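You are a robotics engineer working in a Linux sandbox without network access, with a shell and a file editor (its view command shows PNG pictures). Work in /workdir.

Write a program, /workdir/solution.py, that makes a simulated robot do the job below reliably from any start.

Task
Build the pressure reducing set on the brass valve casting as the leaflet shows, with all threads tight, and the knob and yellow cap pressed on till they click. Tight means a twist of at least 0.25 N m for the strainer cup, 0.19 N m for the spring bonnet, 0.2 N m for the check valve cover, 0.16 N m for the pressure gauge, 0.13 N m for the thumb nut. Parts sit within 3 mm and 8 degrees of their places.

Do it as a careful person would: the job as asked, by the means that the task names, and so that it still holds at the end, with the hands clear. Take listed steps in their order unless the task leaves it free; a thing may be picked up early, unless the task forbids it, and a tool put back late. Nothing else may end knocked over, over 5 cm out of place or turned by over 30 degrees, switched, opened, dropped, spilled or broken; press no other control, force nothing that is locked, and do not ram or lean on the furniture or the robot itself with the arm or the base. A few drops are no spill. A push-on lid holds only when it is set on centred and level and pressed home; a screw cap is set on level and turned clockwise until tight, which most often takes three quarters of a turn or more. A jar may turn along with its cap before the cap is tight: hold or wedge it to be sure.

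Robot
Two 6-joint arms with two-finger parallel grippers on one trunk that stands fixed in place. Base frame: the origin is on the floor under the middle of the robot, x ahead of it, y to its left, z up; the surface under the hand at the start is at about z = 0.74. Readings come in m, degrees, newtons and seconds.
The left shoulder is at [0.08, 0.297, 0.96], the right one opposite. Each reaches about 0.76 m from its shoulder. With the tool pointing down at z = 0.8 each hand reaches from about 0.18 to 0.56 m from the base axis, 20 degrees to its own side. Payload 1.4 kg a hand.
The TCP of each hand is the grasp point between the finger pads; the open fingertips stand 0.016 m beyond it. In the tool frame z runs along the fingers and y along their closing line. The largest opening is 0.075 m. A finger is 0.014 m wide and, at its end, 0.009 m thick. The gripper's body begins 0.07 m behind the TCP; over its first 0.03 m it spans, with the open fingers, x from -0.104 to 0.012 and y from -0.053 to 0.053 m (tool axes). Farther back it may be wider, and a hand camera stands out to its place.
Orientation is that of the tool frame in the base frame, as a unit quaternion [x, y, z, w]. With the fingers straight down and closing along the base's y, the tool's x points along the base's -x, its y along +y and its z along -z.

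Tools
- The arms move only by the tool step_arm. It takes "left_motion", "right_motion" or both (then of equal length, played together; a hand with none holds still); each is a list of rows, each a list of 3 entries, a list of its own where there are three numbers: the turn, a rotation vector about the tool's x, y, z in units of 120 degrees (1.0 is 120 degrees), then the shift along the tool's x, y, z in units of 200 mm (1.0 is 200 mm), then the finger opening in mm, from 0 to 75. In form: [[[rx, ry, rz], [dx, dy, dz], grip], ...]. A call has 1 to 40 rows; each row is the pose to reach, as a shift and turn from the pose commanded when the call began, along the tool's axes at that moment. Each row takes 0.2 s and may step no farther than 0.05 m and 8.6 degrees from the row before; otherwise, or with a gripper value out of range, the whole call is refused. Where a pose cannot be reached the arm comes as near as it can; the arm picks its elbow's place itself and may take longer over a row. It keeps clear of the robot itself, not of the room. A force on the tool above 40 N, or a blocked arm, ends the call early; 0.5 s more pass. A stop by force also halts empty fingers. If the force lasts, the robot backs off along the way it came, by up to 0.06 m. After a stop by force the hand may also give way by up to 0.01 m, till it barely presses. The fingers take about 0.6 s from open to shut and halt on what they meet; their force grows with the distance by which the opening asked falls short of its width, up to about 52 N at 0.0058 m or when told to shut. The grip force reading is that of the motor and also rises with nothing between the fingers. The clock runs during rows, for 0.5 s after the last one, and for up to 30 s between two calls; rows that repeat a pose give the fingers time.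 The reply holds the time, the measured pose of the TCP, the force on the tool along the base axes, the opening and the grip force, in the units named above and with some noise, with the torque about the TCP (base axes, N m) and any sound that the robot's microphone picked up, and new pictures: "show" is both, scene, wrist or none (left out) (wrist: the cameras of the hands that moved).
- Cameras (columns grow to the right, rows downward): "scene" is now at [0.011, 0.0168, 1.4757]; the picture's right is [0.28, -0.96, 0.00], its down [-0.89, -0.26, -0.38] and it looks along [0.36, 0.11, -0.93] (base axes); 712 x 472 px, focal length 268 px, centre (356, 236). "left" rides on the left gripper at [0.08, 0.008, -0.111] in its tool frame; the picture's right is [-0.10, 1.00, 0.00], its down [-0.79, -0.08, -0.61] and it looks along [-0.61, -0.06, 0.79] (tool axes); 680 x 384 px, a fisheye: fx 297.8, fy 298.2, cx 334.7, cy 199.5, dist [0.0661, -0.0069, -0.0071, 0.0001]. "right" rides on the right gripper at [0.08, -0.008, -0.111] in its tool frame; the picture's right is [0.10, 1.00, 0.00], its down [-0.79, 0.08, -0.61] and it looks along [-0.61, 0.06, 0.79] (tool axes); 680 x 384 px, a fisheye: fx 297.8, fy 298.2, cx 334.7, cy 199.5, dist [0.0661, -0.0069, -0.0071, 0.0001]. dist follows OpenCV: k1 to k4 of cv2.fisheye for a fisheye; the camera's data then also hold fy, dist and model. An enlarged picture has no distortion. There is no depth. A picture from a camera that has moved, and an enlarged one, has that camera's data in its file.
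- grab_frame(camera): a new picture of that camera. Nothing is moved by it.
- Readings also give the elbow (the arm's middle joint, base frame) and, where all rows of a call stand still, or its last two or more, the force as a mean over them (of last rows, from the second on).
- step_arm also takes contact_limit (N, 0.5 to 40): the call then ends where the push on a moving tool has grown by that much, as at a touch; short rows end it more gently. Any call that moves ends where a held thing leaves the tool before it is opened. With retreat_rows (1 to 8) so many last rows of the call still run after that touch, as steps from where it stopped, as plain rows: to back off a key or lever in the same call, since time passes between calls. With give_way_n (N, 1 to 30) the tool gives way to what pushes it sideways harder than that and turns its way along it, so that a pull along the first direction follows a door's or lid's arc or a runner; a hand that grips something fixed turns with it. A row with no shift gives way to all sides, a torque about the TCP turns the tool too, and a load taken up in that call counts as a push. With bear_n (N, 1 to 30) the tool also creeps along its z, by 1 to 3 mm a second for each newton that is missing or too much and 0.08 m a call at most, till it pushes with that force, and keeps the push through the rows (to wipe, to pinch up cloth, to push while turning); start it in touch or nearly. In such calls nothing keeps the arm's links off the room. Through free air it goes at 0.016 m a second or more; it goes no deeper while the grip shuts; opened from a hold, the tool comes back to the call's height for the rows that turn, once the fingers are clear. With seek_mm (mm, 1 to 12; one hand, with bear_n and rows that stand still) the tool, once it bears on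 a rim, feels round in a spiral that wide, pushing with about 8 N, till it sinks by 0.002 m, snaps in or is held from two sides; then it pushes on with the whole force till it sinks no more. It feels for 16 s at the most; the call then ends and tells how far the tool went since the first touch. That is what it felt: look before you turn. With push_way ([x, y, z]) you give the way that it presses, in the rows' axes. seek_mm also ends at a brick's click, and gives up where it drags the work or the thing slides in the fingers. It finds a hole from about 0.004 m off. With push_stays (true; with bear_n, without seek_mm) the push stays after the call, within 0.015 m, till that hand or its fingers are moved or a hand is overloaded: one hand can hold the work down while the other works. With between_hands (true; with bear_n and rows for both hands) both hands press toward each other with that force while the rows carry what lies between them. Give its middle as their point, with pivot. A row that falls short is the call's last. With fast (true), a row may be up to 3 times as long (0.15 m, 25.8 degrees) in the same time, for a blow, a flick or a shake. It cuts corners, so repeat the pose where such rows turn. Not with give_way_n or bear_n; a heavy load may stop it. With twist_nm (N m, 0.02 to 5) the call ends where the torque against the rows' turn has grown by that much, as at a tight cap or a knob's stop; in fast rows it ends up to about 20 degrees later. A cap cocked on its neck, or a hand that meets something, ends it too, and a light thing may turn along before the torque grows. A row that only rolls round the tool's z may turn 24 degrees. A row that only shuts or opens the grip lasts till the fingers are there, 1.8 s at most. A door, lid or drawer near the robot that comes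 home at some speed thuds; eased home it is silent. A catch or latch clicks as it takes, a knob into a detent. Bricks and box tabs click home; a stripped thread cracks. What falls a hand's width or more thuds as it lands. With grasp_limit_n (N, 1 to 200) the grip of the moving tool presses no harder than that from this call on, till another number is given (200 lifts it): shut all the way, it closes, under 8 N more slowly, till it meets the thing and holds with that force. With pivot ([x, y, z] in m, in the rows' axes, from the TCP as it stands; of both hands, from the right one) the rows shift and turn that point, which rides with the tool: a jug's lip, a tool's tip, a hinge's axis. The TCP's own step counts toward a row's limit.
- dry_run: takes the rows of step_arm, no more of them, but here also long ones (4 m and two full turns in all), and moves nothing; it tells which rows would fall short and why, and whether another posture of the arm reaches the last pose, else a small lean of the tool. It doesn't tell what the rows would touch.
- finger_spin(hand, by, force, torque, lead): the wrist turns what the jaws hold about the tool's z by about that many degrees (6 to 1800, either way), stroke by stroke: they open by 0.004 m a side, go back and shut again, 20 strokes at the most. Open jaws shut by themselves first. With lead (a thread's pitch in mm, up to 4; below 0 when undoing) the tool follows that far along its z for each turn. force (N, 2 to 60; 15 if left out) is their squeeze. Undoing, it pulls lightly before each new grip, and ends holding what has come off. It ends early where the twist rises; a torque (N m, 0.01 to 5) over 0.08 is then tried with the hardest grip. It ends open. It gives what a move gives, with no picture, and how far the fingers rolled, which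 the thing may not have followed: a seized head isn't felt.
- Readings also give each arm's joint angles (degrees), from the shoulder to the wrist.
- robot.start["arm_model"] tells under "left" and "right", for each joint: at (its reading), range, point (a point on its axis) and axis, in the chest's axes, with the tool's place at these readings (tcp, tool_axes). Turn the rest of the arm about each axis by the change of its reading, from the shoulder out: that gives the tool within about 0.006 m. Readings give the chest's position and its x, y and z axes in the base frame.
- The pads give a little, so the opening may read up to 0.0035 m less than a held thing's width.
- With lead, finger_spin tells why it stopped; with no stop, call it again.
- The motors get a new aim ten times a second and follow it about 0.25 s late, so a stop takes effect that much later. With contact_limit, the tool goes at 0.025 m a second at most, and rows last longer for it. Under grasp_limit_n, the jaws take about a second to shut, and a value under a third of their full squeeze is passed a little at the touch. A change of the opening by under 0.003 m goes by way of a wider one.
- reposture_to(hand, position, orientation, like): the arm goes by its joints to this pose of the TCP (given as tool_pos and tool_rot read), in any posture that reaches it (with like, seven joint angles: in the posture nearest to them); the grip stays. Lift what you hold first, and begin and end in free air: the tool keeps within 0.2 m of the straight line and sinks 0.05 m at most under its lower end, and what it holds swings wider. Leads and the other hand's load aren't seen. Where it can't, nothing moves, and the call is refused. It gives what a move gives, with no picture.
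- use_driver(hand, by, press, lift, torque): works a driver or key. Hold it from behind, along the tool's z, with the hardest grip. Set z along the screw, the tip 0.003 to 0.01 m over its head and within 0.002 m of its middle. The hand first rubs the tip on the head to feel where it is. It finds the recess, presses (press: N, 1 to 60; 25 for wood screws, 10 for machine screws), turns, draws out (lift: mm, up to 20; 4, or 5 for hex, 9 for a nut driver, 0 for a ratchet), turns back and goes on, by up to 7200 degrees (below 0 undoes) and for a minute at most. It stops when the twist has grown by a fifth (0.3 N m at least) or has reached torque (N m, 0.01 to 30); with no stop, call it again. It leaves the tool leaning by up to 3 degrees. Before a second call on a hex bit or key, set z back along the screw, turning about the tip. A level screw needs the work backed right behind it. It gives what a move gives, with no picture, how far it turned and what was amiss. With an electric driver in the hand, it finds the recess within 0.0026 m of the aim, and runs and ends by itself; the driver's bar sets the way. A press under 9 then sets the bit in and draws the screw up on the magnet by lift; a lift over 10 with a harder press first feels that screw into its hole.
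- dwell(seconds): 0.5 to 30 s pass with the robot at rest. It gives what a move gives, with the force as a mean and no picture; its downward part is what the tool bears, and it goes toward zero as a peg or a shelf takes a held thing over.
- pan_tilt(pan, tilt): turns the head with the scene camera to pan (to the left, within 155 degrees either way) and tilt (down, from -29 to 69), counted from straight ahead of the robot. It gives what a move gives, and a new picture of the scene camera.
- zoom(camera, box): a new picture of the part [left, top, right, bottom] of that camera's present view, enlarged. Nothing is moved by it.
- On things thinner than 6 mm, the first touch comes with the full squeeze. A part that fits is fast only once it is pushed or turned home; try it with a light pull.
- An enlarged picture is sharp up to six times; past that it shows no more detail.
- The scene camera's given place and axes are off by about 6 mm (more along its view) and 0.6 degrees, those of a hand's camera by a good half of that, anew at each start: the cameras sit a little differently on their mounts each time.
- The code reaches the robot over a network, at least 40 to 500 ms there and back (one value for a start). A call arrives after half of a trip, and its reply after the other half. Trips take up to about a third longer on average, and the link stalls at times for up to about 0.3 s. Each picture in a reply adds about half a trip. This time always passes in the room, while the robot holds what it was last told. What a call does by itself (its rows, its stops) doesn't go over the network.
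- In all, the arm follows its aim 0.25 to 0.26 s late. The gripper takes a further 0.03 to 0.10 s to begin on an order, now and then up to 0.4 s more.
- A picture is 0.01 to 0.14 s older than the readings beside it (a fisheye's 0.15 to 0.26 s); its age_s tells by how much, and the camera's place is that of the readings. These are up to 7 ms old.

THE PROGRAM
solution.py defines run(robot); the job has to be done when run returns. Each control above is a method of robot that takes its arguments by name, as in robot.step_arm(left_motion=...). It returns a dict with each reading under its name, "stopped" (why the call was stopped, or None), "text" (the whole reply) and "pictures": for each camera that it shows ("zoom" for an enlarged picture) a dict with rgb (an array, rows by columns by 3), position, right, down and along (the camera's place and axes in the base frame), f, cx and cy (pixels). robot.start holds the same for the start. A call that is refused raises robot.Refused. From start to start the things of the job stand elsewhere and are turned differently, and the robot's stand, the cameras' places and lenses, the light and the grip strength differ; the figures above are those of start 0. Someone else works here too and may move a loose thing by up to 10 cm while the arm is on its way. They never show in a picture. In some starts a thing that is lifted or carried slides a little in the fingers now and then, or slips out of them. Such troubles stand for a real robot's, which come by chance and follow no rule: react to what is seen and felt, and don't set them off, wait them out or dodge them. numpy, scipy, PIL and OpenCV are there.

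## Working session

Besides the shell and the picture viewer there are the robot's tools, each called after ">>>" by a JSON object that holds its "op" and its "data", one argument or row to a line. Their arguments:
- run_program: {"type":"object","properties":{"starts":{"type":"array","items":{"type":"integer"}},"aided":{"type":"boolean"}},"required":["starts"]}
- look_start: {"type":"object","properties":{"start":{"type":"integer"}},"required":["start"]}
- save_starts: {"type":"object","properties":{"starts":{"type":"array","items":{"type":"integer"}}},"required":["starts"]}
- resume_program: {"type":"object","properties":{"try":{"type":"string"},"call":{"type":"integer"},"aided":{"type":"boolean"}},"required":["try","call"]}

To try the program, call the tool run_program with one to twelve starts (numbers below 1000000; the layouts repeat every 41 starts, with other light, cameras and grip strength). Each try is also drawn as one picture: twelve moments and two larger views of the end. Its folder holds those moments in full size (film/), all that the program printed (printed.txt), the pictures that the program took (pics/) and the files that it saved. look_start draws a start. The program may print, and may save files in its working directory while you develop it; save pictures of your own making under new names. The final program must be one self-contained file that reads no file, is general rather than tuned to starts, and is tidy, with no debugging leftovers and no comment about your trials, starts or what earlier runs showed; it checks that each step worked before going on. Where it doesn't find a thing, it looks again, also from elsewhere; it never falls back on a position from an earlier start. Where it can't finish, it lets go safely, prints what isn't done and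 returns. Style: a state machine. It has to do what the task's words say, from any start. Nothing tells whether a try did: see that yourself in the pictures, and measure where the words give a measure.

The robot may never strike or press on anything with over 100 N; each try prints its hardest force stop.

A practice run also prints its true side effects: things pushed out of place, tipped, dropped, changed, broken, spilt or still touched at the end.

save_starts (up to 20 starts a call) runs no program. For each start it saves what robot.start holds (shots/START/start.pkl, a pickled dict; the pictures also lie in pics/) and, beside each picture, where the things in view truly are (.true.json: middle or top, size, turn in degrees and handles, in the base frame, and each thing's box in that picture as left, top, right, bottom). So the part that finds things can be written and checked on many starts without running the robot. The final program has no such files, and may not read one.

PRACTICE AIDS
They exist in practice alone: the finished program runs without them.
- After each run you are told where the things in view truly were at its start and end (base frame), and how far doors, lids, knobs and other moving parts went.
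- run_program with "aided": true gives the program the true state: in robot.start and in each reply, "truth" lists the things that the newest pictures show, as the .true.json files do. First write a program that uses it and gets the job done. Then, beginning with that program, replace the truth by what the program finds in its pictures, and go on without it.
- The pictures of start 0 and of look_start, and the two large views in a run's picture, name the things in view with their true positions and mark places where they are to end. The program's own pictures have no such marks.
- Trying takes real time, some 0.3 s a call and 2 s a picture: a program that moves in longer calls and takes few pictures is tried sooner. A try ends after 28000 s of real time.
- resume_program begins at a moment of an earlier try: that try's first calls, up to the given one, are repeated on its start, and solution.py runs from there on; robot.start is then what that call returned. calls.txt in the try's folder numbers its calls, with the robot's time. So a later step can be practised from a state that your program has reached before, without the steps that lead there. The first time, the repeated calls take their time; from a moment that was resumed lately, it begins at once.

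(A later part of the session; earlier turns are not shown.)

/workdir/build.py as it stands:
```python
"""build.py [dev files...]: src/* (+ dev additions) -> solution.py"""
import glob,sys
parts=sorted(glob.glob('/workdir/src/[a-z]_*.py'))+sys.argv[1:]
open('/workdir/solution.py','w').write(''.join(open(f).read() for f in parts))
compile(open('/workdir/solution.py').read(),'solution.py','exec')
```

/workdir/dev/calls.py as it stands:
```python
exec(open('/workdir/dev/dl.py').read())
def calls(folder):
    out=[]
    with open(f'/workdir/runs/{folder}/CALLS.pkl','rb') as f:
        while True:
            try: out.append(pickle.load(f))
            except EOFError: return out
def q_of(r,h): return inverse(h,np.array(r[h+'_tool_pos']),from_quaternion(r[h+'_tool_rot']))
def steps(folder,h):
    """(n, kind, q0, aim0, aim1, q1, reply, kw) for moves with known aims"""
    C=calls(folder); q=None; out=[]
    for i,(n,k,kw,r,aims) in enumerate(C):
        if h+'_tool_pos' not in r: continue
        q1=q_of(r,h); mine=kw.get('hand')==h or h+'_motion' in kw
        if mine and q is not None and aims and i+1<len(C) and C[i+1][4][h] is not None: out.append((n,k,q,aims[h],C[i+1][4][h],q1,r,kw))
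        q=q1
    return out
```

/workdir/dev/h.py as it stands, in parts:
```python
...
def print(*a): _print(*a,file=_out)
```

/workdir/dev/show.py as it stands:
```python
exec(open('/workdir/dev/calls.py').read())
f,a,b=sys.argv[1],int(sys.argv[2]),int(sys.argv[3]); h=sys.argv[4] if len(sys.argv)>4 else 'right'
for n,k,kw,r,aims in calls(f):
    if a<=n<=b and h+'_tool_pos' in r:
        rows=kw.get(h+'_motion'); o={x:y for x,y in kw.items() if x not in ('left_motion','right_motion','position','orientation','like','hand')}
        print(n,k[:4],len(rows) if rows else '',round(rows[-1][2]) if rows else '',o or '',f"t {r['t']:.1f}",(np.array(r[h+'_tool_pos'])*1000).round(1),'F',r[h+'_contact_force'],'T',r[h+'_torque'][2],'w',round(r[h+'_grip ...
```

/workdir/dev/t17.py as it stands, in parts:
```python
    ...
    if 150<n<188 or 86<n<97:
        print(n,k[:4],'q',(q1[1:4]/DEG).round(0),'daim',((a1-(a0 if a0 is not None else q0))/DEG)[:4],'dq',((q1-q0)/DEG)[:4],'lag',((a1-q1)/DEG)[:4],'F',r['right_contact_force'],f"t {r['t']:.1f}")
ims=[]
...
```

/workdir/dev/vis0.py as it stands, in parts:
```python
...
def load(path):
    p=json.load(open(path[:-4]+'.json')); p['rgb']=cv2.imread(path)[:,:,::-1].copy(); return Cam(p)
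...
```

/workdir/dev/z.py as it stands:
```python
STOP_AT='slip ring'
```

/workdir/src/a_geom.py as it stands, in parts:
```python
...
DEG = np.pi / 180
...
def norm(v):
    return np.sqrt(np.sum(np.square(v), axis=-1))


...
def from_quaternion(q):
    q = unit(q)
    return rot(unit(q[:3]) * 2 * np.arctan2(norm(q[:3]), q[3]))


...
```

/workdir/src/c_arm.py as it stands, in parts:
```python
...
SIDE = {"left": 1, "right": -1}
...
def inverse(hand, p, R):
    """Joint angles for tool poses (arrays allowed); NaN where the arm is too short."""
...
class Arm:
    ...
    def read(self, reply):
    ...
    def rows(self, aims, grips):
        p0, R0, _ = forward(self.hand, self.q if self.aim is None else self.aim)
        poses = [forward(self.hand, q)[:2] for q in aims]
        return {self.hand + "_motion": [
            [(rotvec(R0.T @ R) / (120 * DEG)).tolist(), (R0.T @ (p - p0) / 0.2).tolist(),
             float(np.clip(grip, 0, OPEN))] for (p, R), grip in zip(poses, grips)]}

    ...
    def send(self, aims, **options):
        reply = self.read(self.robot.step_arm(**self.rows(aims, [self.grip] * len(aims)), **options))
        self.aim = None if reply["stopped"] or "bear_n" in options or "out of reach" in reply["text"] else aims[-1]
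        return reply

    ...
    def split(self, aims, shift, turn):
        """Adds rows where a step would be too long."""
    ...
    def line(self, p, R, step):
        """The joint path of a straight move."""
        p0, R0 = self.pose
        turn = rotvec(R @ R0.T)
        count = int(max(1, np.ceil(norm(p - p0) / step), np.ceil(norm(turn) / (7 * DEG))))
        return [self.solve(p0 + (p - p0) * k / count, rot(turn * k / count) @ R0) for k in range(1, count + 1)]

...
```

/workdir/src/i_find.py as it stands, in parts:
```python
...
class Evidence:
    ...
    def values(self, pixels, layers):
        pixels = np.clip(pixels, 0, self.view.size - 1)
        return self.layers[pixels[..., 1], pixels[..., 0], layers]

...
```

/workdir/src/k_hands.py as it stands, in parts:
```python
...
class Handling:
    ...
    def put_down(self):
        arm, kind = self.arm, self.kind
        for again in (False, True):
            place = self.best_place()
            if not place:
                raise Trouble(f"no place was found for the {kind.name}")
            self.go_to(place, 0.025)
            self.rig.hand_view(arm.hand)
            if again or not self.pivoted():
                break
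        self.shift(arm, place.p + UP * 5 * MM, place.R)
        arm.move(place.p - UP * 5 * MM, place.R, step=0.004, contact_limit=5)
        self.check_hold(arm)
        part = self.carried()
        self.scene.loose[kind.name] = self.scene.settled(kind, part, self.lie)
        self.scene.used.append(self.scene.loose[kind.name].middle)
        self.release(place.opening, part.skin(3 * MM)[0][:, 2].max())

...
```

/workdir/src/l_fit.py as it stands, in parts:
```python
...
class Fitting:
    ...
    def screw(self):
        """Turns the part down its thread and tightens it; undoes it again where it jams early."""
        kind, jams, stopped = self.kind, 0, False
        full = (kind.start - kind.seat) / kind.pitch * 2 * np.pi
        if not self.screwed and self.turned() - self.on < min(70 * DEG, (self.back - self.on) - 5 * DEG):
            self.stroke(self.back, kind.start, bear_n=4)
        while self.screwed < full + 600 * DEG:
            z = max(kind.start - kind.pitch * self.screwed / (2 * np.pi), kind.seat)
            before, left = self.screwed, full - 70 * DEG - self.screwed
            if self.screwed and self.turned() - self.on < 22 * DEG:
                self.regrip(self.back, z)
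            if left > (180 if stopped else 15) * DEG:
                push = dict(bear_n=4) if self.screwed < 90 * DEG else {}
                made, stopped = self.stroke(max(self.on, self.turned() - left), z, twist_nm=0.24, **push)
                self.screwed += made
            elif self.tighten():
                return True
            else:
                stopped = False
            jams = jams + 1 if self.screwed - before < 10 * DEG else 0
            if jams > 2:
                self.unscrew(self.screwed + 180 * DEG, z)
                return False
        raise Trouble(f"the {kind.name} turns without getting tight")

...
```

>>> {"op": "run_program", "data": {
  "starts": [3,22],
  "aided": true
}}

```text
start 3: the program ran to its end; ended at 775 s after 568 calls; force stops 0; side effects: none; picture: runs/030_start3/film.png
truly, at the start (base frame, m): valve casting middle [0.264, -0.196, 0.773], turned -83.0 degrees; strainer mesh middle [0.452, 0.37, 0.794], turned -90.0 degrees; cup seal middle [0.314, 0.37, 0.766], turned -90.0 degrees; reducer cartridge middle [0.205, 0.257, 0.757], turned 48.0 degrees; diaphragm middle [0.314, 0.3, 0.771], turned -90.0 degrees; slip ring middle [0.523, 0.28, 0.745], turned 60.0 degrees; coil spring middle [0.458, -0.102, 0.76], turned -147.0 degrees; spring plate middle [0.437, 0.122, 0.763], turned -112.0 degrees; check valve middle [0.181, 0.297, 0.75], turned 90.0 degrees; fibre washer middle [0.314, 0.16, 0.766], turned -90.0 degrees; stop lever middle [0.25, 0.274, 0.766], turned -90.0 degrees; strainer cup middle [0.522, 0.34, 0.771], turned 95.0 degrees; spring bonnet middle [0.45, 0.203, 0.791], turned 97.0 degrees; setting knob middle [0.301, 0.066, 0.763], turned 133.0 degrees; check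 valve cover middle [0.349, 0.237, 0.767], turned 169.0 degrees; test point cap middle [0.211, 0.112, 0.748], turned -20.0 degrees
truly, at the end (base frame, m): valve casting middle [0.316, -0.196, 0.773], turned -87.0 degrees; strainer mesh middle [0.313, -0.138, 0.807], turned 172.0 degrees; cup seal middle [0.313, -0.138, 0.784], turned -172.0 degrees; reducer cartridge middle [0.316, -0.198, 0.793], turned -25.0 degrees; diaphragm middle [0.316, -0.198, 0.8], turned 124.0 degrees; slip ring middle [0.523, 0.28, 0.745], turned 60.0 degrees; coil spring middle [0.458, -0.102, 0.76], turned -147.0 degrees; spring plate middle [0.437, 0.122, 0.763], turned -112.0 degrees; check valve middle [0.181, 0.297, 0.75], turned 90.0 degrees; fibre washer middle [0.314, 0.16, 0.766], turned -90.0 degrees; stop lever middle [0.25, 0.274, 0.766], turned -90.0 degrees; strainer cup middle [0.313, -0.138, 0.816], turned -9.0 degrees; spring bonnet middle [0.45, 0.203, 0.791], turned 97.0 degrees; setting knob middle [0.301, 0.066, 0.763], turned 133.0 degrees; check valve cover middle [0.349, 0.237, 0.767], turned 169.0 degrees; test point cap middle [0.211, 0.112, 0.748], turned -20.0 degrees

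start 22: the program ran to its end; ended at 634 s after 475 calls; force stops 0; side effects: none; picture: runs/030_start22/film.png
truly, at the start (base frame, m): valve casting middle [0.342, -0.161, 0.773], turned -69.0 degrees; strainer mesh middle [0.502, 0.37, 0.794], turned -90.0 degrees; cup seal middle [0.364, 0.37, 0.766], turned -90.0 degrees; reducer cartridge middle [0.249, 0.245, 0.757], turned -111.0 degrees; diaphragm middle [0.364, 0.3, 0.771], turned -90.0 degrees; slip ring middle [0.478, -0.016, 0.745], turned 67.0 degrees; coil spring middle [0.274, 0.362, 0.774], turned 78.0 degrees; spring plate middle [0.467, 0.288, 0.763], turned 21.0 degrees; check valve middle [0.365, 0.026, 0.75], turned -4.0 degrees; fibre washer middle [0.364, 0.16, 0.766], turned -90.0 degrees; stop lever middle [0.3, 0.274, 0.766], turned -90.0 degrees; strainer cup middle [0.424, 0.422, 0.771], turned 86.0 degrees; spring bonnet middle [0.584, 0.311, 0.777], turned -2.0 degrees; setting knob middle [0.482, 0.201, 0.763], turned -147.0 degrees; check valve cover middle [0.281, 0.039, 0.753], turned 166.0 degrees; test point cap middle [0.222, 0.156, 0.748], turned -155.0 degrees
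truly, at the end (base frame, m): valve casting middle [0.337, -0.159, 0.773], turned -73.0 degrees; strainer mesh middle [0.319, -0.104, 0.807], turned 145.0 degrees; cup seal middle [0.319, -0.104, 0.784], turned -17.0 degrees; reducer cartridge middle [0.337, -0.161, 0.793], turned -69.0 degrees; diaphragm middle [0.337, -0.161, 0.8], turned -100.0 degrees; slip ring middle [0.478, -0.016, 0.745], turned 67.0 degrees; coil spring middle [0.274, 0.362, 0.774], turned 78.0 degrees; spring plate middle [0.467, 0.288, 0.763], turned 21.0 degrees; check valve middle [0.365, 0.026, 0.75], turned -4.0 degrees; fibre washer middle [0.364, 0.16, 0.766], turned -90.0 degrees; stop lever middle [0.3, 0.274, 0.766], turned -90.0 degrees; strainer cup middle [0.319, -0.103, 0.816], turned 93.0 degrees; spring bonnet middle [0.584, 0.311, 0.777], turned -2.0 degrees; setting knob middle [0.482, 0.201, 0.763], turned -147.0 degrees; check valve cover middle [0.281, 0.039, 0.753], turned 166.0 degrees; test point cap middle [0.222, 0.156, 0.748], turned -155.0 degrees
```

```bash
cd /workdir; cut -c1-230 runs/030_start3/OUT.txt; grep -v "port mat\|held\|look \|closed" runs/030_start22/OUT.txt | cut -c1-230
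```

```text
SURVEY t 14 missing [] casting [ 268.98 -189.9 ] -82 sh 0.5 tilted {'check valve': 86} mem 275
== cup seal t 94
    port mat 1 [0.56] moved [0.42 0.29] 0.2
  slid [55.  0.  0.] [61.82 -0.55 -0.15]
SURVEY t 133 missing [] casting [ 323.89 -191.18] -84 sh 0.49 tilted {'check valve': 86} mem 336
  look r thumb nut mat 1 c0.91 s0.91 [0.82] moved [ 0.49  0.49 -0.03] tilt 0 None n 100
    closed at [-0.35 -0.46  0.76]
  pick r thumb nut c 0.9 lean 0 at [ 0.38 -0.1 ] w 19/18.4 ok True t 159
  put [ 0.47 -0.3   0.74] q 0
  look l cup seal mat 1 c1.00 [0.84] moved [0.11 0.7  0.11] tilt 0 0 n 124
    closed at [-0.16  0.06 -2.44]
  pick l cup seal c 2.3 lean 0 at [0.31 0.37] w 43/42.0 ok True t 186
  put [0.24 0.01 0.74] q 0
  look r cup seal mat 1 c0.82 s0.97 [0.87] moved [0.29 0.25 0.09] tilt 0 0 n 148
    closed at [-0.79 -0.5  -0.39]
  pick r cup seal c 0.9 lean 0 at [0.24 0.01] w 43/41.8 ok True t 218
    yaw 80 span -45 70 d 306
    held [0.68] d [-0.81  0.21 -0.  ] axis [0.84 0.59]
    port mat 1 [0.6] moved [-0.25 -0.37] 0.1
    enter False L[-0.2 -0.2 57.9] S[-0.9 -1.  53.4]  start 43 n 169
    held [0.69] d [-1.13  0.18 -0.  ] axis [0.97 0.61]
    port mat 1 [0.6] moved [0.37 0.2 ] 0.0
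    enter False L[ 0.  -0.5 57.7] S[ 0.6  1.2 52.2]  start 43 n 184
    held [0.69] d [-1.12 -0.03 -0.  ] axis [0.96 0.6 ]
    port mat 1 [0.6] moved [-0.09  0.02] 0.0
    enter True L[-1.4 -0.9 57. ] S[-0.  -0.5 42.1]  start 43 n 216
    port mat 1 [0.58] moved [-0.09 -0.46] -0.1
    SEEN dz 0.1 tilt 0 sh 0.88 TRUE [-0.04  1.31] dz 0 tilt 0  t 294 n 226
== strainer mesh t 294
  look l strainer mesh mat 1 c1.07 [0.69] moved [ 0.11  0.85 -0.  ] tilt 0 0 n 232
    closed at [-1.79  0.03 -0.83]
  pick l strainer mesh c 0.4 lean 0 at [0.45 0.38] w 23/22.5 ok True t 314
  put [0.23 0.01 0.74] q 0
  look r strainer mesh mat 1 c0.96 s0.96 [0.73] moved [-0.55  0.71  0.06] tilt 0 0 n 259
    closed at [-0.43 -1.04 -1.23]
  pick r strainer mesh c 0.8 lean 0 at [0.23 0.01] w 23/22.3 ok True t 349
    yaw 30 span -120 125 d 306
    held [0.7] d [-0.27  0.03 -0.01] axis [ 1.39 -0.01]
    port mat 1 [0.46] moved [0.23 0.93] -0.0
    enter True L[ 0.3  0.5 57.9] S[ 0.   0.7 37.6]  start 38 n 285
    port mat 1 [0.47] moved [0.28 0.2 ] -0.0
    SEEN dz 1.6 tilt 3 sh 0.80 TRUE [-0.04  1.31] dz 0 tilt 0  t 378 n 295
== strainer cup t 378
  look l strainer cup mat 1 c0.86 s0.86 [0.73] moved [1.11 0.92 0.14] tilt 0 0 n 301
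    closed at [-0.02  0.68  0.76]
  pick l strainer cup c 0.7 lean 0 at [0.52 0.35] w 39/36.9 ok True t 401
  put [0.24 0.01 0.74] q 0
  look r strainer cup mat 1 c0.97 s0.96 [0.77] moved [ 0.37 -0.85  0.16] tilt 0 0 n 328
    closed at [0.6  1.32 0.61]
  pick r strainer cup c 0.9 lean 0 at [0.24 0.01] w 39/36.9 ok True t 438
    yaw 35 span -125 120 d 307
    held [0.69] d [-1.14 -0.06 -0.  ] axis [ 0.68 -0.1 ]
    port mat 1 [0.49] moved [-0.31 -0.17] -0.0
    enter True L[ 0.5  0.  99. ] S[-0.1 -0.2 63.2] L[-0.1 -0.3 57.6] S[-0.3  0.6 50.8]  start 50 n 358
    fasten True 126 244 245 245 149 [ 8 11 8 8 9 10 8 11 5 5 11 10 9 7 ]False 1060 [ 10 5 7 10 16 17 20 20 23 32 35 37 41 41 48 50 61 ]True 1089 [ 0.6  3.3 45.2] F 0
    port mat 1 f0.57 [0.34, 0.51, 0.27, 0.27, 0.38, 0.41] moved [0.23 1.12] -2.3
    SEEN dz 0.8 tilt 0 sh 0.80 TRUE [-0.02  2.08] dz 0 tilt 0  t 600 n 426
== reducer cartridge t 600
  look l reducer cartridge mat 1 c0.99 s0.99 [0.89] moved [ 0.13 -0.   -0.01] tilt 0 0 n 434
    closed at [-0.78  0.32 -0.24]
  pick l reducer cartridge c 2.4 lean 6 at [0.2  0.26] w 12/10.2 ok True t 622
  put [0.24 0.01 0.74] q 0
  look r reducer cartridge mat 1 c1.00 s1.00 [0.91] moved [-0.48  0.39 -0.03] tilt 0 0 n 463
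    closed at [-0.52 -0.37 -0.3 ]
  pick r reducer cartridge c 0.5 lean 0 at [0.24 0.01] w 12/10.2 ok True t 651
    yaw 20 span -120 20 d 283
    held [0.82] d [-0.17 -0.02 -0.01] axis [ 2.23 -0.04]
    port mat 1 [0.46] moved [-0.39  0.66] -0.3
    enter True L[ 0.   0.2 56.7] S[-0.5 -0.1 40.4]  start 42 n 488
    port mat 1 [0.45] moved [-0.01  0.56] 0.3
    SEEN dz 0.0 tilt 0 sh 0.89 TRUE [-0.16  1.  ] dz 0 tilt 0  t 684 n 498
== diaphragm t 684
  look l diaphragm mat 1 c0.84 [0.9] moved [1.03 0.36 0.14] tilt 0 0 n 504
    closed at [1.1  0.17 0.99]
  pick l diaphragm c 1.6 lean 0 at [0.31 0.3 ] w 20/18.2 ok True t 701
  put [0.23 0.01 0.74] q 0
  look r diaphragm mat 1 c0.89 s0.89 [0.91] moved [-0.33  1.53 -0.04] tilt 0 0 n 533
    closed at [ 0.24 -0.12  1.14]
  pick r diaphragm c 0.8 lean 0 at [0.23 0.01] w 20/18.1 ok True t 735
    yaw -25 span -75 55 d 283
    held [0.82] d [-0.84  0.19  0.  ] axis [-0.    0.22]
    port mat 1 f0.56 [0.44, 0.43, 0.25, 0.23, 0.3, 0.34] moved [ 0.06 -0.46] -0.2
    enter True L[-0.4 -0.5 71.5] S[-0.1 -0.1 58.2]  start 59 n 555
    port mat 1 [0.47] moved [0.52 0.27] 0.0
    SEEN dz 0.6 tilt 0 sh 0.90 TRUE [-0.16  1.  ] dz 0 tilt 0  t 769 n 565
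== slip ring t 769
Not done: slip ring, coil spring, spring plate, spring bonnet, setting knob, fibre washer, check valve, check valve cover, test point cap, pressure gauge, stop lever, thumb nut
END t 775 cpu 159
SURVEY t 11 missing [] casting [ 347.43 -154.23] -69 sh 0.53 tilted {'check valve': 90} mem 275
== cup seal t 81
  pick l cup seal c 2.4 lean 0 at [0.37 0.38] w 43/41.1 ok True t 99
  put [ 0.4  -0.03  0.74] q 0
  pick r cup seal c 1.0 lean 0 at [ 0.4  -0.03] w 43/41.3 ok True t 132
    yaw 100 span -55 55 d 333
    enter True L[ 0.7  0.6 60.2] S[ 0.1 -0.4 43.3]  start 43 n 123
    SEEN dz 0.3 tilt 0 sh 0.89 TRUE [-1.57  0.79] dz 0 tilt 0  t 167 n 133
== strainer mesh t 167
  pick l strainer mesh c 0.7 lean 0 at [0.51 0.37] w 23/22.6 ok True t 184
  put [ 0.4  -0.03  0.74] q 0
  pick r strainer mesh c 0.9 lean 0 at [ 0.4  -0.03] w 23/22.3 ok True t 215
    yaw 35 span -120 120 d 333
    enter True L[-0.5  0.3 58.1] S[ 0.5  0.8 39.2]  start 38 n 183
    SEEN dz 2.0 tilt 2 sh 0.83 TRUE [-1.57  0.79] dz 0 tilt 0  t 249 n 193
== strainer cup t 249
  pick l strainer cup c 0.4 lean 0 at [0.43 0.43] w 39/37.8 ok True t 267
  put [ 0.39 -0.04  0.74] q 0
  pick r strainer cup c 0.9 lean 0 at [ 0.39 -0.04] w 39/37.2 ok True t 298
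    yaw 40 span -125 115 d 333
    enter True L[ 0.1 -0.1 99.2] S[-0.7 -0.8 64.2] L[ 1.   1.  59.5] S[ 0.6  0.1 50.7]  start 50 n 261
    fasten True 125 240 240 240 165 [ 13 14 13 10 9 13 5 14 11 11 8 8 8 7 ]False 1060 [ 7 7 6 12 16 20 26 29 30 29 37 39 38 44 46 43 40 51 49 ]True 1087 [ 0.8  6.8 44.7] F 1
    SEEN dz 0.7 tilt 0 sh 0.76 TRUE [-0.33  1.49] dz 0 tilt 0  t 462 n 331
== reducer cartridge t 462
  pick l reducer cartridge c 1.0 lean 0 at [0.26 0.25] w 12/10.3 ok True t 482
  put [ 0.4  -0.04  0.74] q 0
  pick r reducer cartridge c 0.6 lean 0 at [ 0.4  -0.04] w 12/9.5 ok True t 510
    yaw 25 span -120 30 d 319
    enter True L[ 0.4  0.  56.5] S[-1.  -0.2 41.2]  start 42 n 400
    SEEN dz 0.1 tilt 1 sh 0.90 TRUE [-0.88  0.87] dz 0 tilt 0  t 546 n 410
== diaphragm t 546
  pick l diaphragm c 1.7 lean 0 at [0.37 0.31] w 20/18.3 ok True t 561
  put [ 0.4  -0.03  0.74] q 0
  pick r diaphragm c 0.9 lean 0 at [ 0.4  -0.03] w 20/18.3 ok True t 590
    yaw -10 span -85 55 d 319
    enter True L[-0.4 -0.4 71.4] S[ 0.2  0.5 57.2]  start 59 n 462
    SEEN dz 0.2 tilt 0 sh 0.89 TRUE [-0.88  0.87] dz 0 tilt 0  t 628 n 472
== slip ring t 628
Not done: slip ring, coil spring, spring plate, spring bonnet, setting knob, fibre washer, check valve, check valve cover, test point cap, pressure gauge, stop lever, thumb nut
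END t 634 cpu 150
```

```bash
cd /workdir; cat dev/x3.py; python3 dev/x3.py 030 | cut -c1-200; python3 dev/show.py 030_start3 160 216 right | cut -c1-170 | grep -v "grab\|zoom\|dwell"
```

```text
"""true error of the line-up, in the tool's axes: truth at line-up minus the port's true place minus believed offset"""
exec(open('/workdir/dev/calls.py').read())
import glob,collections
np.set_printoptions(precision=2,suppress=True)
res={}
for run in sys.argv[1:]:
  rows=res[run]=collections.defaultdict(list)
  for d in sorted(sum((glob.glob(f'/workdir/runs/{r}_start*') for r in run.split('+')),[])):
    f=d.split('/')[-1]
    if f in('028_start23',): continue
    try: C={c[0]:c for c in calls(f)}; L=open(d+'/OUT.txt').read().split('\n')
    except Exception: continue
    part=None; pend=[]
    def tr(n,name):
        for o in C[n][3].get('truth') or []:
            if o['name']==name: return o
    for l in L:
        if l.startswith('=='): part=l[3:].split(' t ')[0]; pend=[]
        m=re.search(r'enter (\w+) .*L\[([^\]]*)\] S\[([^\]]*)\].* n (\d+)',l)
        if m and not pend:
            n=int(m[4])
            while C[n][1]!='reposture_to' or C[n-1][1]!='reposture_to': n-=1
            pend.append((n,np.array(m[2].split(),float),'E[' in l))
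        m=re.search(r'SEEN.* n (\d+)',l)
        if m and pend:
            e=tr(int(m[1]),part); c1=tr(int(m[1]),'valve casting')
            for n,Lo,seek in pend:
                a=tr(n,part); c0=tr(n,'valve casting')
                if not(a and c0): continue
                port=[np.array(c0['centre'])+KINDS[part].port*heading(c0['yaw']*DEG)]
                if e and c1 and np.abs(np.array(c0['centre'])-c1['centre']).max()<0.0005 and c0['yaw']==c1['yaw'] and 'BAD' not in l: port.append(np.array(e['centre']))
                if part=='stop lever': port=port[1:]
                if not port: continue
                R=from_quaternion(C[n][3]['right_tool_rot'])
                err=(np.array(a['centre'])-np.mean(port,0))*1000; dz=(a['foot_top_z'][0]+a['foot_top_z'][1]-KINDS[part].height)/2*1000-740-Lo[2]
                err[2]=0; err[:2]-=Lo[:2]
                if abs(dz)<5 and norm(err)<6: rows[part].append([*(R.T@err)[:2],dz,seek,min(a['tilt'],180-a['tilt'])])
            pend=[]
for p in KINDS:
    print(f'{p:18s}',' | '.join(f"n {len(A):2d} m {A[:,0].mean():5.2f} {A[:,1].mean():5.2f} {A[:,2].mean():5.2f} sd {A[:,0].std():.2f} {A[:,1].std():.2f} {A[:,2].std():.2f} seek {int(A[:,3].sum())} tilt {A[:,4].mean():.1f}" for A in (np.array(res[r][p]) for r in res) if len(A)))
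cup seal           n  2 m -0.46 -0.42  0.90 sd 0.40 0.76 0.90 seek 0 tilt 1.5
strainer mesh      n  2 m  0.30 -0.83 -0.50 sd 0.46 0.25 0.10 seek 0 tilt 1.5
strainer cup       n  2 m -0.26  0.75 -0.55 sd 0.96 0.86 0.05 seek 0 tilt 0.0
reducer cartridge  n  2 m -1.43  1.38 -0.35 sd 0.02 0.00 0.85 seek 0 tilt 1.5
diaphragm          n  2 m  1.10  0.64  0.20 sd 0.07 0.01 0.30 seek 0 tilt 0.5
slip ring          
coil spring        
spring plate       
spring bonnet      
setting knob       
fibre washer       
check valve        
check valve cover  
test point cap     
pressure gauge     
stop lever         
thumb nut          
160 dwel   {'seconds': 0.5} t 225.5 [ 314.2 -142.4  829.5] F [-0.7, -0.6, 2.0] T -0.01 w 41.6 53.1 roll -42.9  
162 dwel   {'seconds': 0.5} t 227.1 [ 314.2 -142.5  829.4] F [-0.8, 0.7, 1.7] T -0.03 w 41.6 52.8 roll -42.9  
164 repo    t 229.4 [ 312.9 -145.   819.8] F [-4.1, -1.8, 0.6] T -0.02 w 41.6 52.7 roll -42.9  
165 repo    t 230.3 [ 318.2 -141.   819.4] F [-1.6, -0.3, 0.9] T 0.0 w 41.6 52.9 roll -42.9  
166 repo    t 231.2 [ 317.4 -141.7  817.7] F [-1.9, 0.1, 1.0] T -0.02 w 41.6 53.1 roll -42.9  
167 repo    t 232.1 [ 314.9 -142.9  814.4] F [0.9, 0.4, 1.8] T 0.02 w 41.6 52.5 roll -42.9  
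168 step 4 0  t 233.6 [ 314.4 -144.   810.1] F [-2.0, -0.2, 5.3] T 0.02 w 41.6 53.6 roll -43.0  
169 step 4 0  t 235.2 [ 314.2 -143.7  809.9] F [-2.8, -1.6, 9.6] T 0.0 w 41.6 53.1 roll -42.9  
170 repo    t 236.1 [ 314.  -143.6  810.5] F [0.0, 0.6, 1.6] T 0.02 w 41.6 52.9 roll -43.0  
171 step 3 0  t 237.4 [ 315.2 -143.1  828.2] F [0.2, -0.3, -2.2] T 0.0 w 41.6 53.4 roll -43.0  
172 step 1 0  t 238.3 [ 317.2 -141.4  830.6] F [2.6, 2.1, -1.1] T 0.04 w 41.6 52.7 roll -43.0  
173 dwel   {'seconds': 0.5} t 239.5 [ 317.1 -141.5  830.6] F [2.1, 1.2, -1.2] T 0.0 w 41.6 52.9 roll -43.0  
175 dwel   {'seconds': 0.5} t 242.1 [ 317.1 -141.6  830.6] F [3.8, 2.5, -0.6] T 0.01 w 41.6 53.1 roll -43.0  
177 dwel   {'seconds': 0.5} t 243.8 [ 317.  -141.6  830.6] F [1.8, 1.9, -0.4] T -0.02 w 41.6 52.9 roll -43.0  
179 repo    t 246.0 [ 314.5 -143.7  821.6] F [-2.1, -0.5, 1.2] T -0.02 w 41.6 52.8 roll -43.0  
180 repo    t 246.8 [ 313.4 -144.   818.2] F [-0.6, -1.1, 1.6] T -0.02 w 41.6 52.7 roll -43.0  
181 repo    t 247.7 [ 313.6 -144.2  814.8] F [-1.7, -1.9, 0.6] T -0.02 w 41.6 53.0 roll -43.0  
182 repo    t 248.6 [ 314.5 -143.9  813.9] F [1.5, 1.9, 0.9] T -0.02 w 41.6 53.1 roll -43.0  
183 step 4 0  t 250.2 [ 314.8 -142.2  808.9] F [0.4, 0.4, 4.9] T 0.0 w 41.6 52.8 roll -42.9  
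184 step 4 0  t 251.7 [ 314.7 -141.9  808.4] F [-0.2, 0.2, 7.9] T 0.05 w 41.6 53.1 roll -42.9  
185 repo    t 252.6 [ 314.3 -141.9  809.1] F [-0.1, 0.1, 0.0] T 0.02 w 41.6 52.6 roll -42.9  
186 step 3 0  t 253.9 [ 315.4 -141.9  827.9] F [0.2, -1.1, -2.1] T 0.02 w 41.6 53.1 roll -43.0  
187 step 2 0  t 255.1 [ 314.1 -142.7  834.5] F [1.9, 1.3, -0.1] T 0.01 w 41.6 53.1 roll -43.0  
188 step 1 0  t 256.0 [ 313.1 -143.8  828.5] F [-2.3, -2.7, 0.1] T 0.01 w 41.6 53.1 roll -43.0  
189 dwel   {'seconds': 0.5} t 257.2 [ 313.3 -144.1  828.2] F [-1.0, -1.3, 0.3] T -0.03 w 41.6 53.0 roll -43.0  
191 dwel   {'seconds': 0.5} t 260.1 [ 313.3 -144.1  828.1] F [-0.7, -0.9, 1.8] T -0.01 w 41.6 52.4 roll -43.0  
193 dwel   {'seconds': 0.5} t 261.7 [ 313.3 -144.1  828.1] F [-0.6, -1.1, 0.8] T -0.02 w 41.6 52.8 roll -43.0  
195 repo    t 263.8 [ 314.3 -142.1  820.7] F [-0.9, 0.0, 1.9] T 0.04 w 41.6 52.5 roll -42.9  
196 repo    t 264.7 [ 314.9 -141.4  818.9] F [0.5, -0.2, 2.2] T 0.03 w 41.6 53.1 roll -42.9  
197 repo    t 265.6 [ 314.2 -142.1  816.3] F [0.1, -0.8, 0.6] T 0.0 w 41.6 53.0 roll -42.9  
198 repo    t 266.4 [ 313.7 -142.3  814. ] F [-0.2, -0.6, 1.4] T 0.02 w 41.6 52.7 roll -42.6  
199 repo    t 267.4 [ 312.4 -143.5  818.8] F [0.9, -1.4, -3.2] T 0.05 w 41.6 53.3 roll -42.6  
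200 repo    t 268.2 [ 315.4 -140.6  821.4] F [1.2, 1.2, -2.5] T -0.02 w 41.6 53.1 roll -42.7  
201 repo    t 269.1 [ 318.2 -138.8  820.3] F [0.1, 0.5, 1.5] T -0.04 w 41.6 53.3 roll -42.6  
202 repo    t 270.0 [ 313.7 -141.8  812.9] F [0.2, -0.6, 2.3] T 0.02 w 41.6 53.4 roll -42.6  
203 repo    t 270.9 [ 312.8 -143.9  819.2] F [-0.2, 0.3, -2.7] T 0.03 w 41.6 52.8 roll -42.8  
204 repo    t 271.8 [ 317.6 -139.6  822.3] F [1.3, 1.6, -0.6] T -0.01 w 41.6 53.0 roll -43.0  
205 repo    t 272.7 [ 316.1 -140.3  818.6] F [-2.5, -2.0, 2.3] T -0.03 w 41.6 52.9 roll -42.9  
206 repo    t 273.7 [ 314.  -142.6  813. ] F [-1.4, -1.4, 1.9] T -0.01 w 41.6 52.8 roll -42.9  
207 repo    t 274.6 [ 313.1 -143.2  819.5] F [-0.1, -0.1, -2.8] T -0.03 w 41.6 52.8 roll -42.9  
208 repo    t 275.5 [ 315.2 -141.1  821. ] F [1.9, 1.1, -0.6] T 0.02 w 41.6 53.2 roll -42.9  
209 repo    t 276.4 [ 316.7 -140.   819.4] F [0.7, 0.6, 0.9] T -0.01 w 41.6 53.1 roll -42.9  
210 repo    t 277.3 [ 313.1 -143.4  812.8] F [-3.6, -1.9, 1.4] T 0.01 w 41.6 52.5 roll -42.9  
211 repo    t 278.2 [ 314.6 -142.   819.4] F [2.1, 0.7, -2.7] T 0.02 w 41.6 52.9 roll -42.9  
212 repo    t 279.1 [ 315.9 -140.3  821.1] F [2.9, 2.8, -1.1] T 0.01 w 41.6 52.3 roll -42.9  
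213 repo    t 280.0 [ 314.5 -142.4  817.4] F [-3.8, -1.9, 2.0] T -0.02 w 41.6 52.8 roll -42.9  
214 repo    t 280.9 [ 313.3 -142.4  813.4] F [-2.9, -2.6, 1.8] T -0.02 w 41.6 53.1 roll -42.8  
215 step 4 0  t 282.4 [ 314.2 -141.   803.2] F [2.6, 1.4, 1.1] T 0.03 w 41.6 53.5 roll -42.6  
216 step 2 0  t 283.6 [ 314.7 -142.3  798.4] F [-2.4, -0.1, 3.7] T 0.01 w 41.6 52.9 roll -42.7  
```

```bash
cd /workdir; cat dev/calls.py; cat > dev/f1.py <<'EOF'
"""friction lag per start from creeps"""
exec(open('/workdir/dev/calls.py').read())
import glob
np.set_printoptions(precision=2,suppress=True,linewidth=170)
D={}
for d in sorted(sum((glob.glob(f'/workdir/runs/{r}_start*') for r in sys.argv[1:]),[])):
    f=d.split('/')[-1]; rows=[]; last={}
    for n,k,kw,r,aims in calls(f):
        if 'right_tool_pos' not in r: continue
        q={h:q_of(r,h) for h in SIDE}
        if k=='reposture_to' and last:
            h=kw['hand']; a=inverse(h,np.array(kw['position']),from_quaternion(kw['orientation']))
            rows.append((n,h=='right',*last[h],*a,*q[h],r[h+'_contact_force'][2]))
        last=q
    D[f]=np.array(rows)
pickle.dump(D,open('/workdir/tmp/creeps.pkl','wb'))
for f,A in D.items():
    A=A[A[:,1]==1]; q0,a,q1=A[:,2:8]/DEG,A[:,8:14]/DEG,A[:,14:20]/DEG; out=[]
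    for j in (0,1,2,3):
        for s in (1,-1):
            m=(s*(q1-q0)[:,j]>0.15)&(s*(a-q0)[:,j]>0.15); v=(s*(a-q1))[m,j]
            out.append(f'{np.median(v):5.2f}~{1.48*np.median(np.abs(v-np.median(v))):.2f}')
    print(f'{f:12s}',len(A),*out)
EOF
python3 dev/f1.py 028 030
```

```text
exec(open('/workdir/dev/dl.py').read())
def calls(folder):
    out=[]
    with open(f'/workdir/runs/{folder}/CALLS.pkl','rb') as f:
        while True:
            try: out.append(pickle.load(f))
            except EOFError: return out
def q_of(r,h): return inverse(h,np.array(r[h+'_tool_pos']),from_quaternion(r[h+'_tool_rot']))
def steps(folder,h):
    """(n, kind, q0, aim0, aim1, q1, reply, kw) for moves with known aims"""
    C=calls(folder); q=None; out=[]
    for i,(n,k,kw,r,aims) in enumerate(C):
        if h+'_tool_pos' not in r: continue
        q1=q_of(r,h); mine=kw.get('hand')==h or h+'_motion' in kw
        if mine and q is not None and aims and i+1<len(C) and C[i+1][4][h] is not None: out.append((n,k,q,aims[h],C[i+1][4][h],q1,r,kw))
        q=q1
    return out
028_start10  305  0.18~0.16  0.19~0.12  0.57~0.22  0.70~0.21  0.32~0.26  0.49~0.34  0.23~0.32  0.33~0.26
028_start11  282  0.13~0.09  0.14~0.11  0.59~0.19  0.71~0.26  0.33~0.21  0.50~0.25  0.15~0.23  0.31~0.22
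028_start14  306  0.13~0.11  0.18~0.08  0.64~0.18  0.83~0.22  0.33~0.26  0.48~0.30  0.15~0.28  0.31~0.26
028_start17  282  0.23~0.11  0.25~0.06  0.62~0.29  0.72~0.17  0.37~0.23  0.53~0.37  0.13~0.25  0.34~0.20
028_start18  394  0.13~0.18  0.21~0.11  0.57~0.18  0.78~0.23  0.36~0.19  0.52~0.26  0.17~0.19  0.30~0.21
028_start20  307  0.19~0.11  0.18~0.14  0.57~0.18  0.71~0.37  0.28~0.23  0.38~0.30  0.16~0.21  0.24~0.25
028_start21  311  0.17~0.08  0.26~0.11  0.66~0.16  0.85~0.29  0.36~0.27  0.53~0.36  0.25~0.27  0.24~0.24
028_start22  53  0.15~0.02  0.18~0.03  0.71~0.18  0.48~0.44  0.25~0.24  0.53~0.30  0.31~0.04  0.30~0.14
028_start23  143  0.21~0.12  0.17~0.06  0.75~0.16  0.85~0.06  0.33~0.27  0.53~0.47  0.15~0.19  0.22~0.29
028_start3   287  0.23~0.12  0.23~0.08  0.60~0.18  0.66~0.19  0.32~0.17  0.50~0.26  0.27~0.21  0.35~0.25
028_start5   296  0.19~0.12  0.20~0.08  0.62~0.17  0.76~0.20  0.32~0.26  0.50~0.37  0.35~0.37  0.38~0.25
028_start9   336  0.16~0.17  0.17~0.09  0.60~0.18  0.82~0.13  0.34~0.27  0.41~0.25  0.09~0.27  0.34~0.27
030_start22  104  0.25~0.04  0.20~0.09  0.59~0.19  0.74~0.25  0.34~0.23  0.40~0.26  0.36~0.17  0.27~0.20
030_start3   104  0.17~0.13  0.20~0.07  0.62~0.15  0.81~0.19  0.28~0.19  0.67~0.20  0.29~0.27  0.30~0.19
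```

```bash
cd /workdir; rm -f tmp/m.png; cat > dev/f2.py <<'EOF'
import pickle,numpy as np,cv2
D=pickle.load(open('/workdir/tmp/creeps.pkl','rb')); A=np.concatenate(list(D.values())); DEG=np.pi/180
A=A[A[:,1]==1]; q0,a,q1=A[:,2:8]/DEG,A[:,8:14]/DEG,A[:,14:20]/DEG
prev=np.r_[np.zeros((1,6)),(q1-q0)[:-1]]; cont=np.r_[False,np.diff(A[:,0])==1]
ims=[]
for j in range(4):
    im=np.full((400,600,3),255,np.uint8); P=lambda x,y:(int(300+x*100),int(200-y*130))
    for g in np.arange(-3,3.1,.5): cv2.line(im,P(g,-2),P(g,2),(225,)*3 if g else (0,0,0)); cv2.line(im,P(-3,g),P(3,g),(225,)*3 if g else (0,0,0))
    for x,y,p,c in zip((a-q0)[:,j],(a-q1)[:,j],prev[:,j],cont):
        cv2.circle(im,P(x,y),1,(0,160,0) if not c else (0,0,255) if p>0 else (255,0,0),-1)
    cv2.putText(im,f'j{j}: lag vs aim-q0',(5,20),0,.6,(0,0,0)); ims.append(im)
cv2.imwrite('/workdir/tmp/m.png',np.vstack([np.hstack(ims[:2]),np.hstack(ims[2:])]))
EOF
python3 dev/f2.py
```

```text
(no output)
```

View /workdir/tmp/m.png

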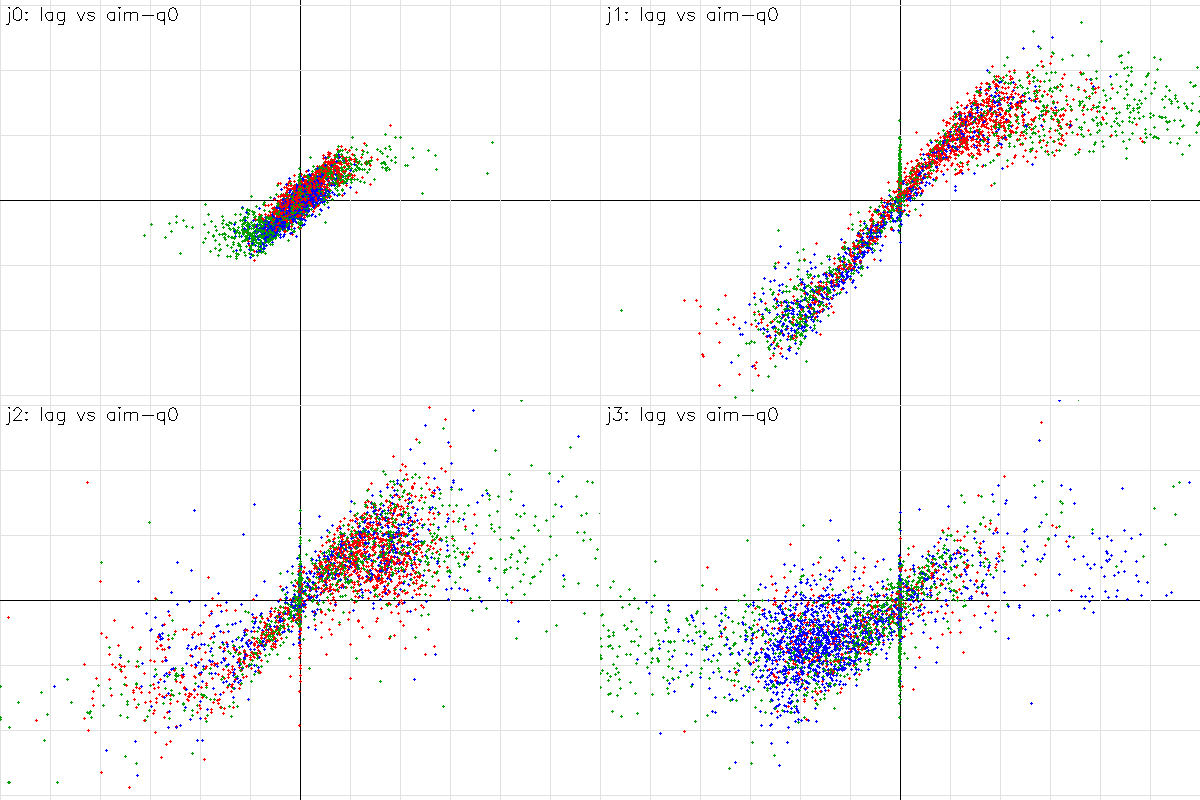

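```bash
cd /workdir; rm -f tmp/m.png; cat > dev/f3.py <<'EOF'
exec(open('/workdir/dev/calls.py').read())
import glob
rows=[]
for d in sorted(sum((glob.glob(f'/workdir/runs/{r}_start*') for r in sys.argv[1:]),[])):
    f=d.split('/')[-1]
    for n,k,q,a0,a1,q1,r,kw in steps(f,'right'):
        if k not in('step_arm','reposture_to') or a0 is None or r['stopped'] or set(kw)&{'fast','bear_n','twist_nm','contact_limit'}: continue
        rows.append((n,k=='step_arm',len(kw.get('right_motion',[])),*q,*a0,*a1,*q1,norm(np.array(r['right_contact_force']))))
A=np.array(rows); pickle.dump(A,open('/workdir/tmp/steps.pkl','wb'))
A=A[A[:,1]==1]; q0,a0,a,q1=(A[:,3+6*i:9+6*i]/DEG for i in range(4)); ims=[]
for j in range(4):
    im=np.full((400,600,3),255,np.uint8); P=lambda x,y:(int(300+x*100),int(200-y*130))
    for g in np.arange(-3,3.1,.5): cv2.line(im,P(g,-2),P(g,2),(225,)*3 if g else (0,0,0)); cv2.line(im,P(-3,g),P(3,g),(225,)*3 if g else (0,0,0))
    for x,y,p,F in zip((a-q0)[:,j],(a-q1)[:,j],(a0-q0)[:,j],A[:,-1]):
        if F<6: cv2.circle(im,P(x,y),1,(0,0,255) if p>0 else (255,0,0),-1)
    cv2.putText(im,f'step_arm j{j}: lag vs aim-q0',(5,20),0,.6,(0,0,0)); ims.append(im)
cv2.imwrite('/workdir/tmp/m.png',np.vstack([np.hstack(ims[:2]),np.hstack(ims[2:])]))
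EOF
python3 dev/f3.py 028 030
```

```text
(no output)
```

View /workdir/tmp/m.png

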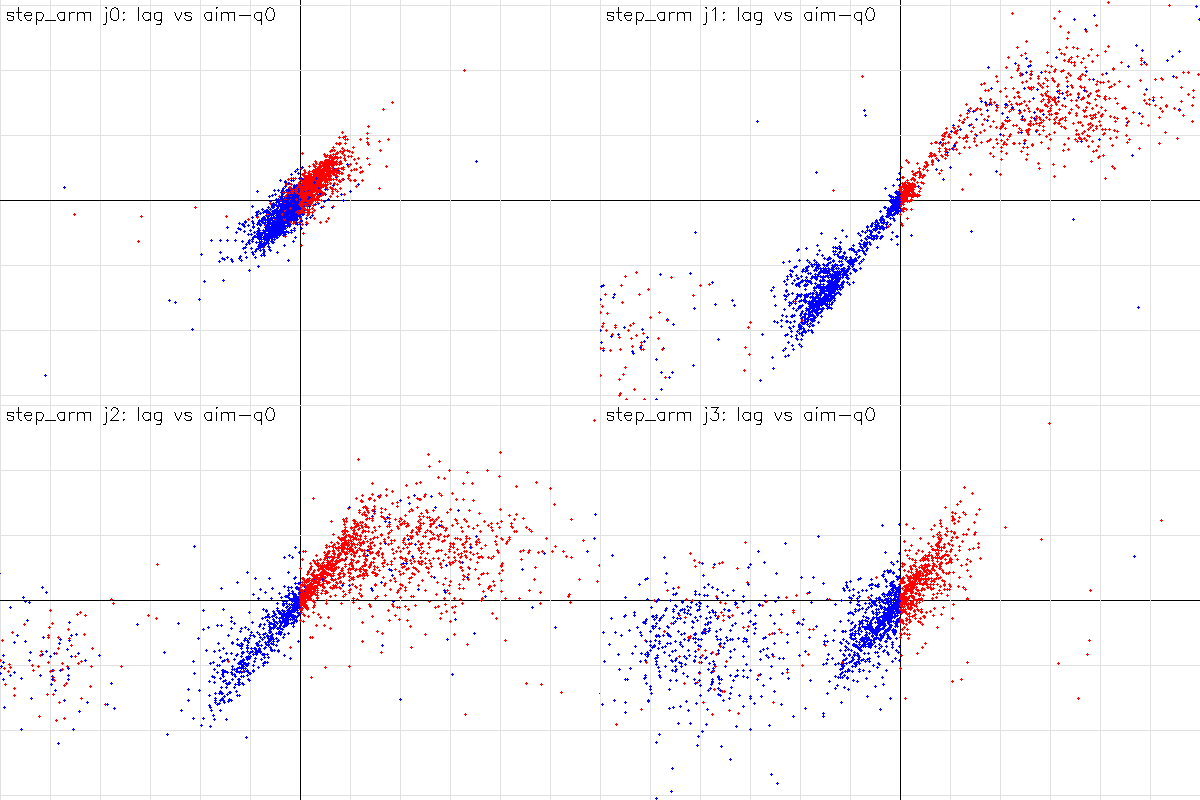

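```bash
cd /workdir; cat > dev/f4.py <<'EOF'
exec(open('/workdir/dev/calls.py').read())
np.set_printoptions(precision=3,suppress=True,linewidth=170)
D=[];E=[]
for f in sys.argv[1:]:
    last=None; h='left'
    for n,k,kw,r,aims in calls(f):
        if h+'_tool_pos' not in r: continue
        q=q_of(r,h); v=np.r_[np.array(r[h+'_tool_pos'])*1000,np.array(r[h+'_elbow'])*1000,r[h+'_joint angles'],q/DEG]
        if last is not None and kw.get('hand')!=h and h+'_motion' not in kw and still>3: D.append(v-last)
        still=0 if last is None or kw.get('hand')==h or h+'_motion' in kw else still+1
        last=v; E.append(v)
D=np.array(D); print(len(D),'sd pos,elbow',D[:,:6].std(0)/2**.5,'\nangles',D[:,6:13].std(0)/2**.5,'\nq',D[:,13:].std(0)/2**.5)
E=np.array(E); print(E[100:104,6:]); print({k:v for k,v in r.items() if k.startswith('left')})
EOF
python3 dev/f4.py 028_start5 028_start10
```

```text
1772 sd pos,elbow [0.045 0.044 0.035 0.237 0.167 0.229] 
angles [0.013 0.013 0.    0.017 0.009 0.005 0.009] 
q [0.011 0.014 0.016 0.014 0.009 0.014]
[[-12.      5.4     0.    101.     74.3    88.7   -14.     11.976   5.35  100.945  74.349  -1.263  13.931]
 [-12.      5.4     0.    101.     74.3    88.7   -14.     11.938   5.341 100.977  74.324  -1.263  13.893]
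 [-12.      5.4     0.    101.     74.3    88.7   -14.     11.957   5.347 100.993  74.302  -1.263  13.912]
 [-12.      5.3     0.    101.     74.3    88.7   -14.     11.961   5.326 101.017  74.3    -1.263  13.916]]
{'left_tool_pos': [0.2938, 0.3618, 0.972], 'left_tool_rot': [0.003, 1.0, 0.02, -0.016], 'left_contact_force': [0.4, 0.3, 0.2], 'left_torque': [0.0, -0.03, -0.01], 'left_grip_width': 0.0315, 'left_grasp_force': 0.0, 'left_joint angles': [-11.0, 3.9, 0.0, 102.7, 74.7, 92.6, -11.3], 'left_elbow': [0.0977, 0.3082, 1.2238]}
```

```bash
cd /workdir; : > dev/z.py; python3 build.py dev/h.py dev/y.py dev/z.py; rm -rf tmp/src_031; cp -r src tmp/src_031; df -h /workdir | tail -1; du -sh runs
```

```text
/dev/vda        252G  5.6G   76G   7% /
3.7G	runs
```

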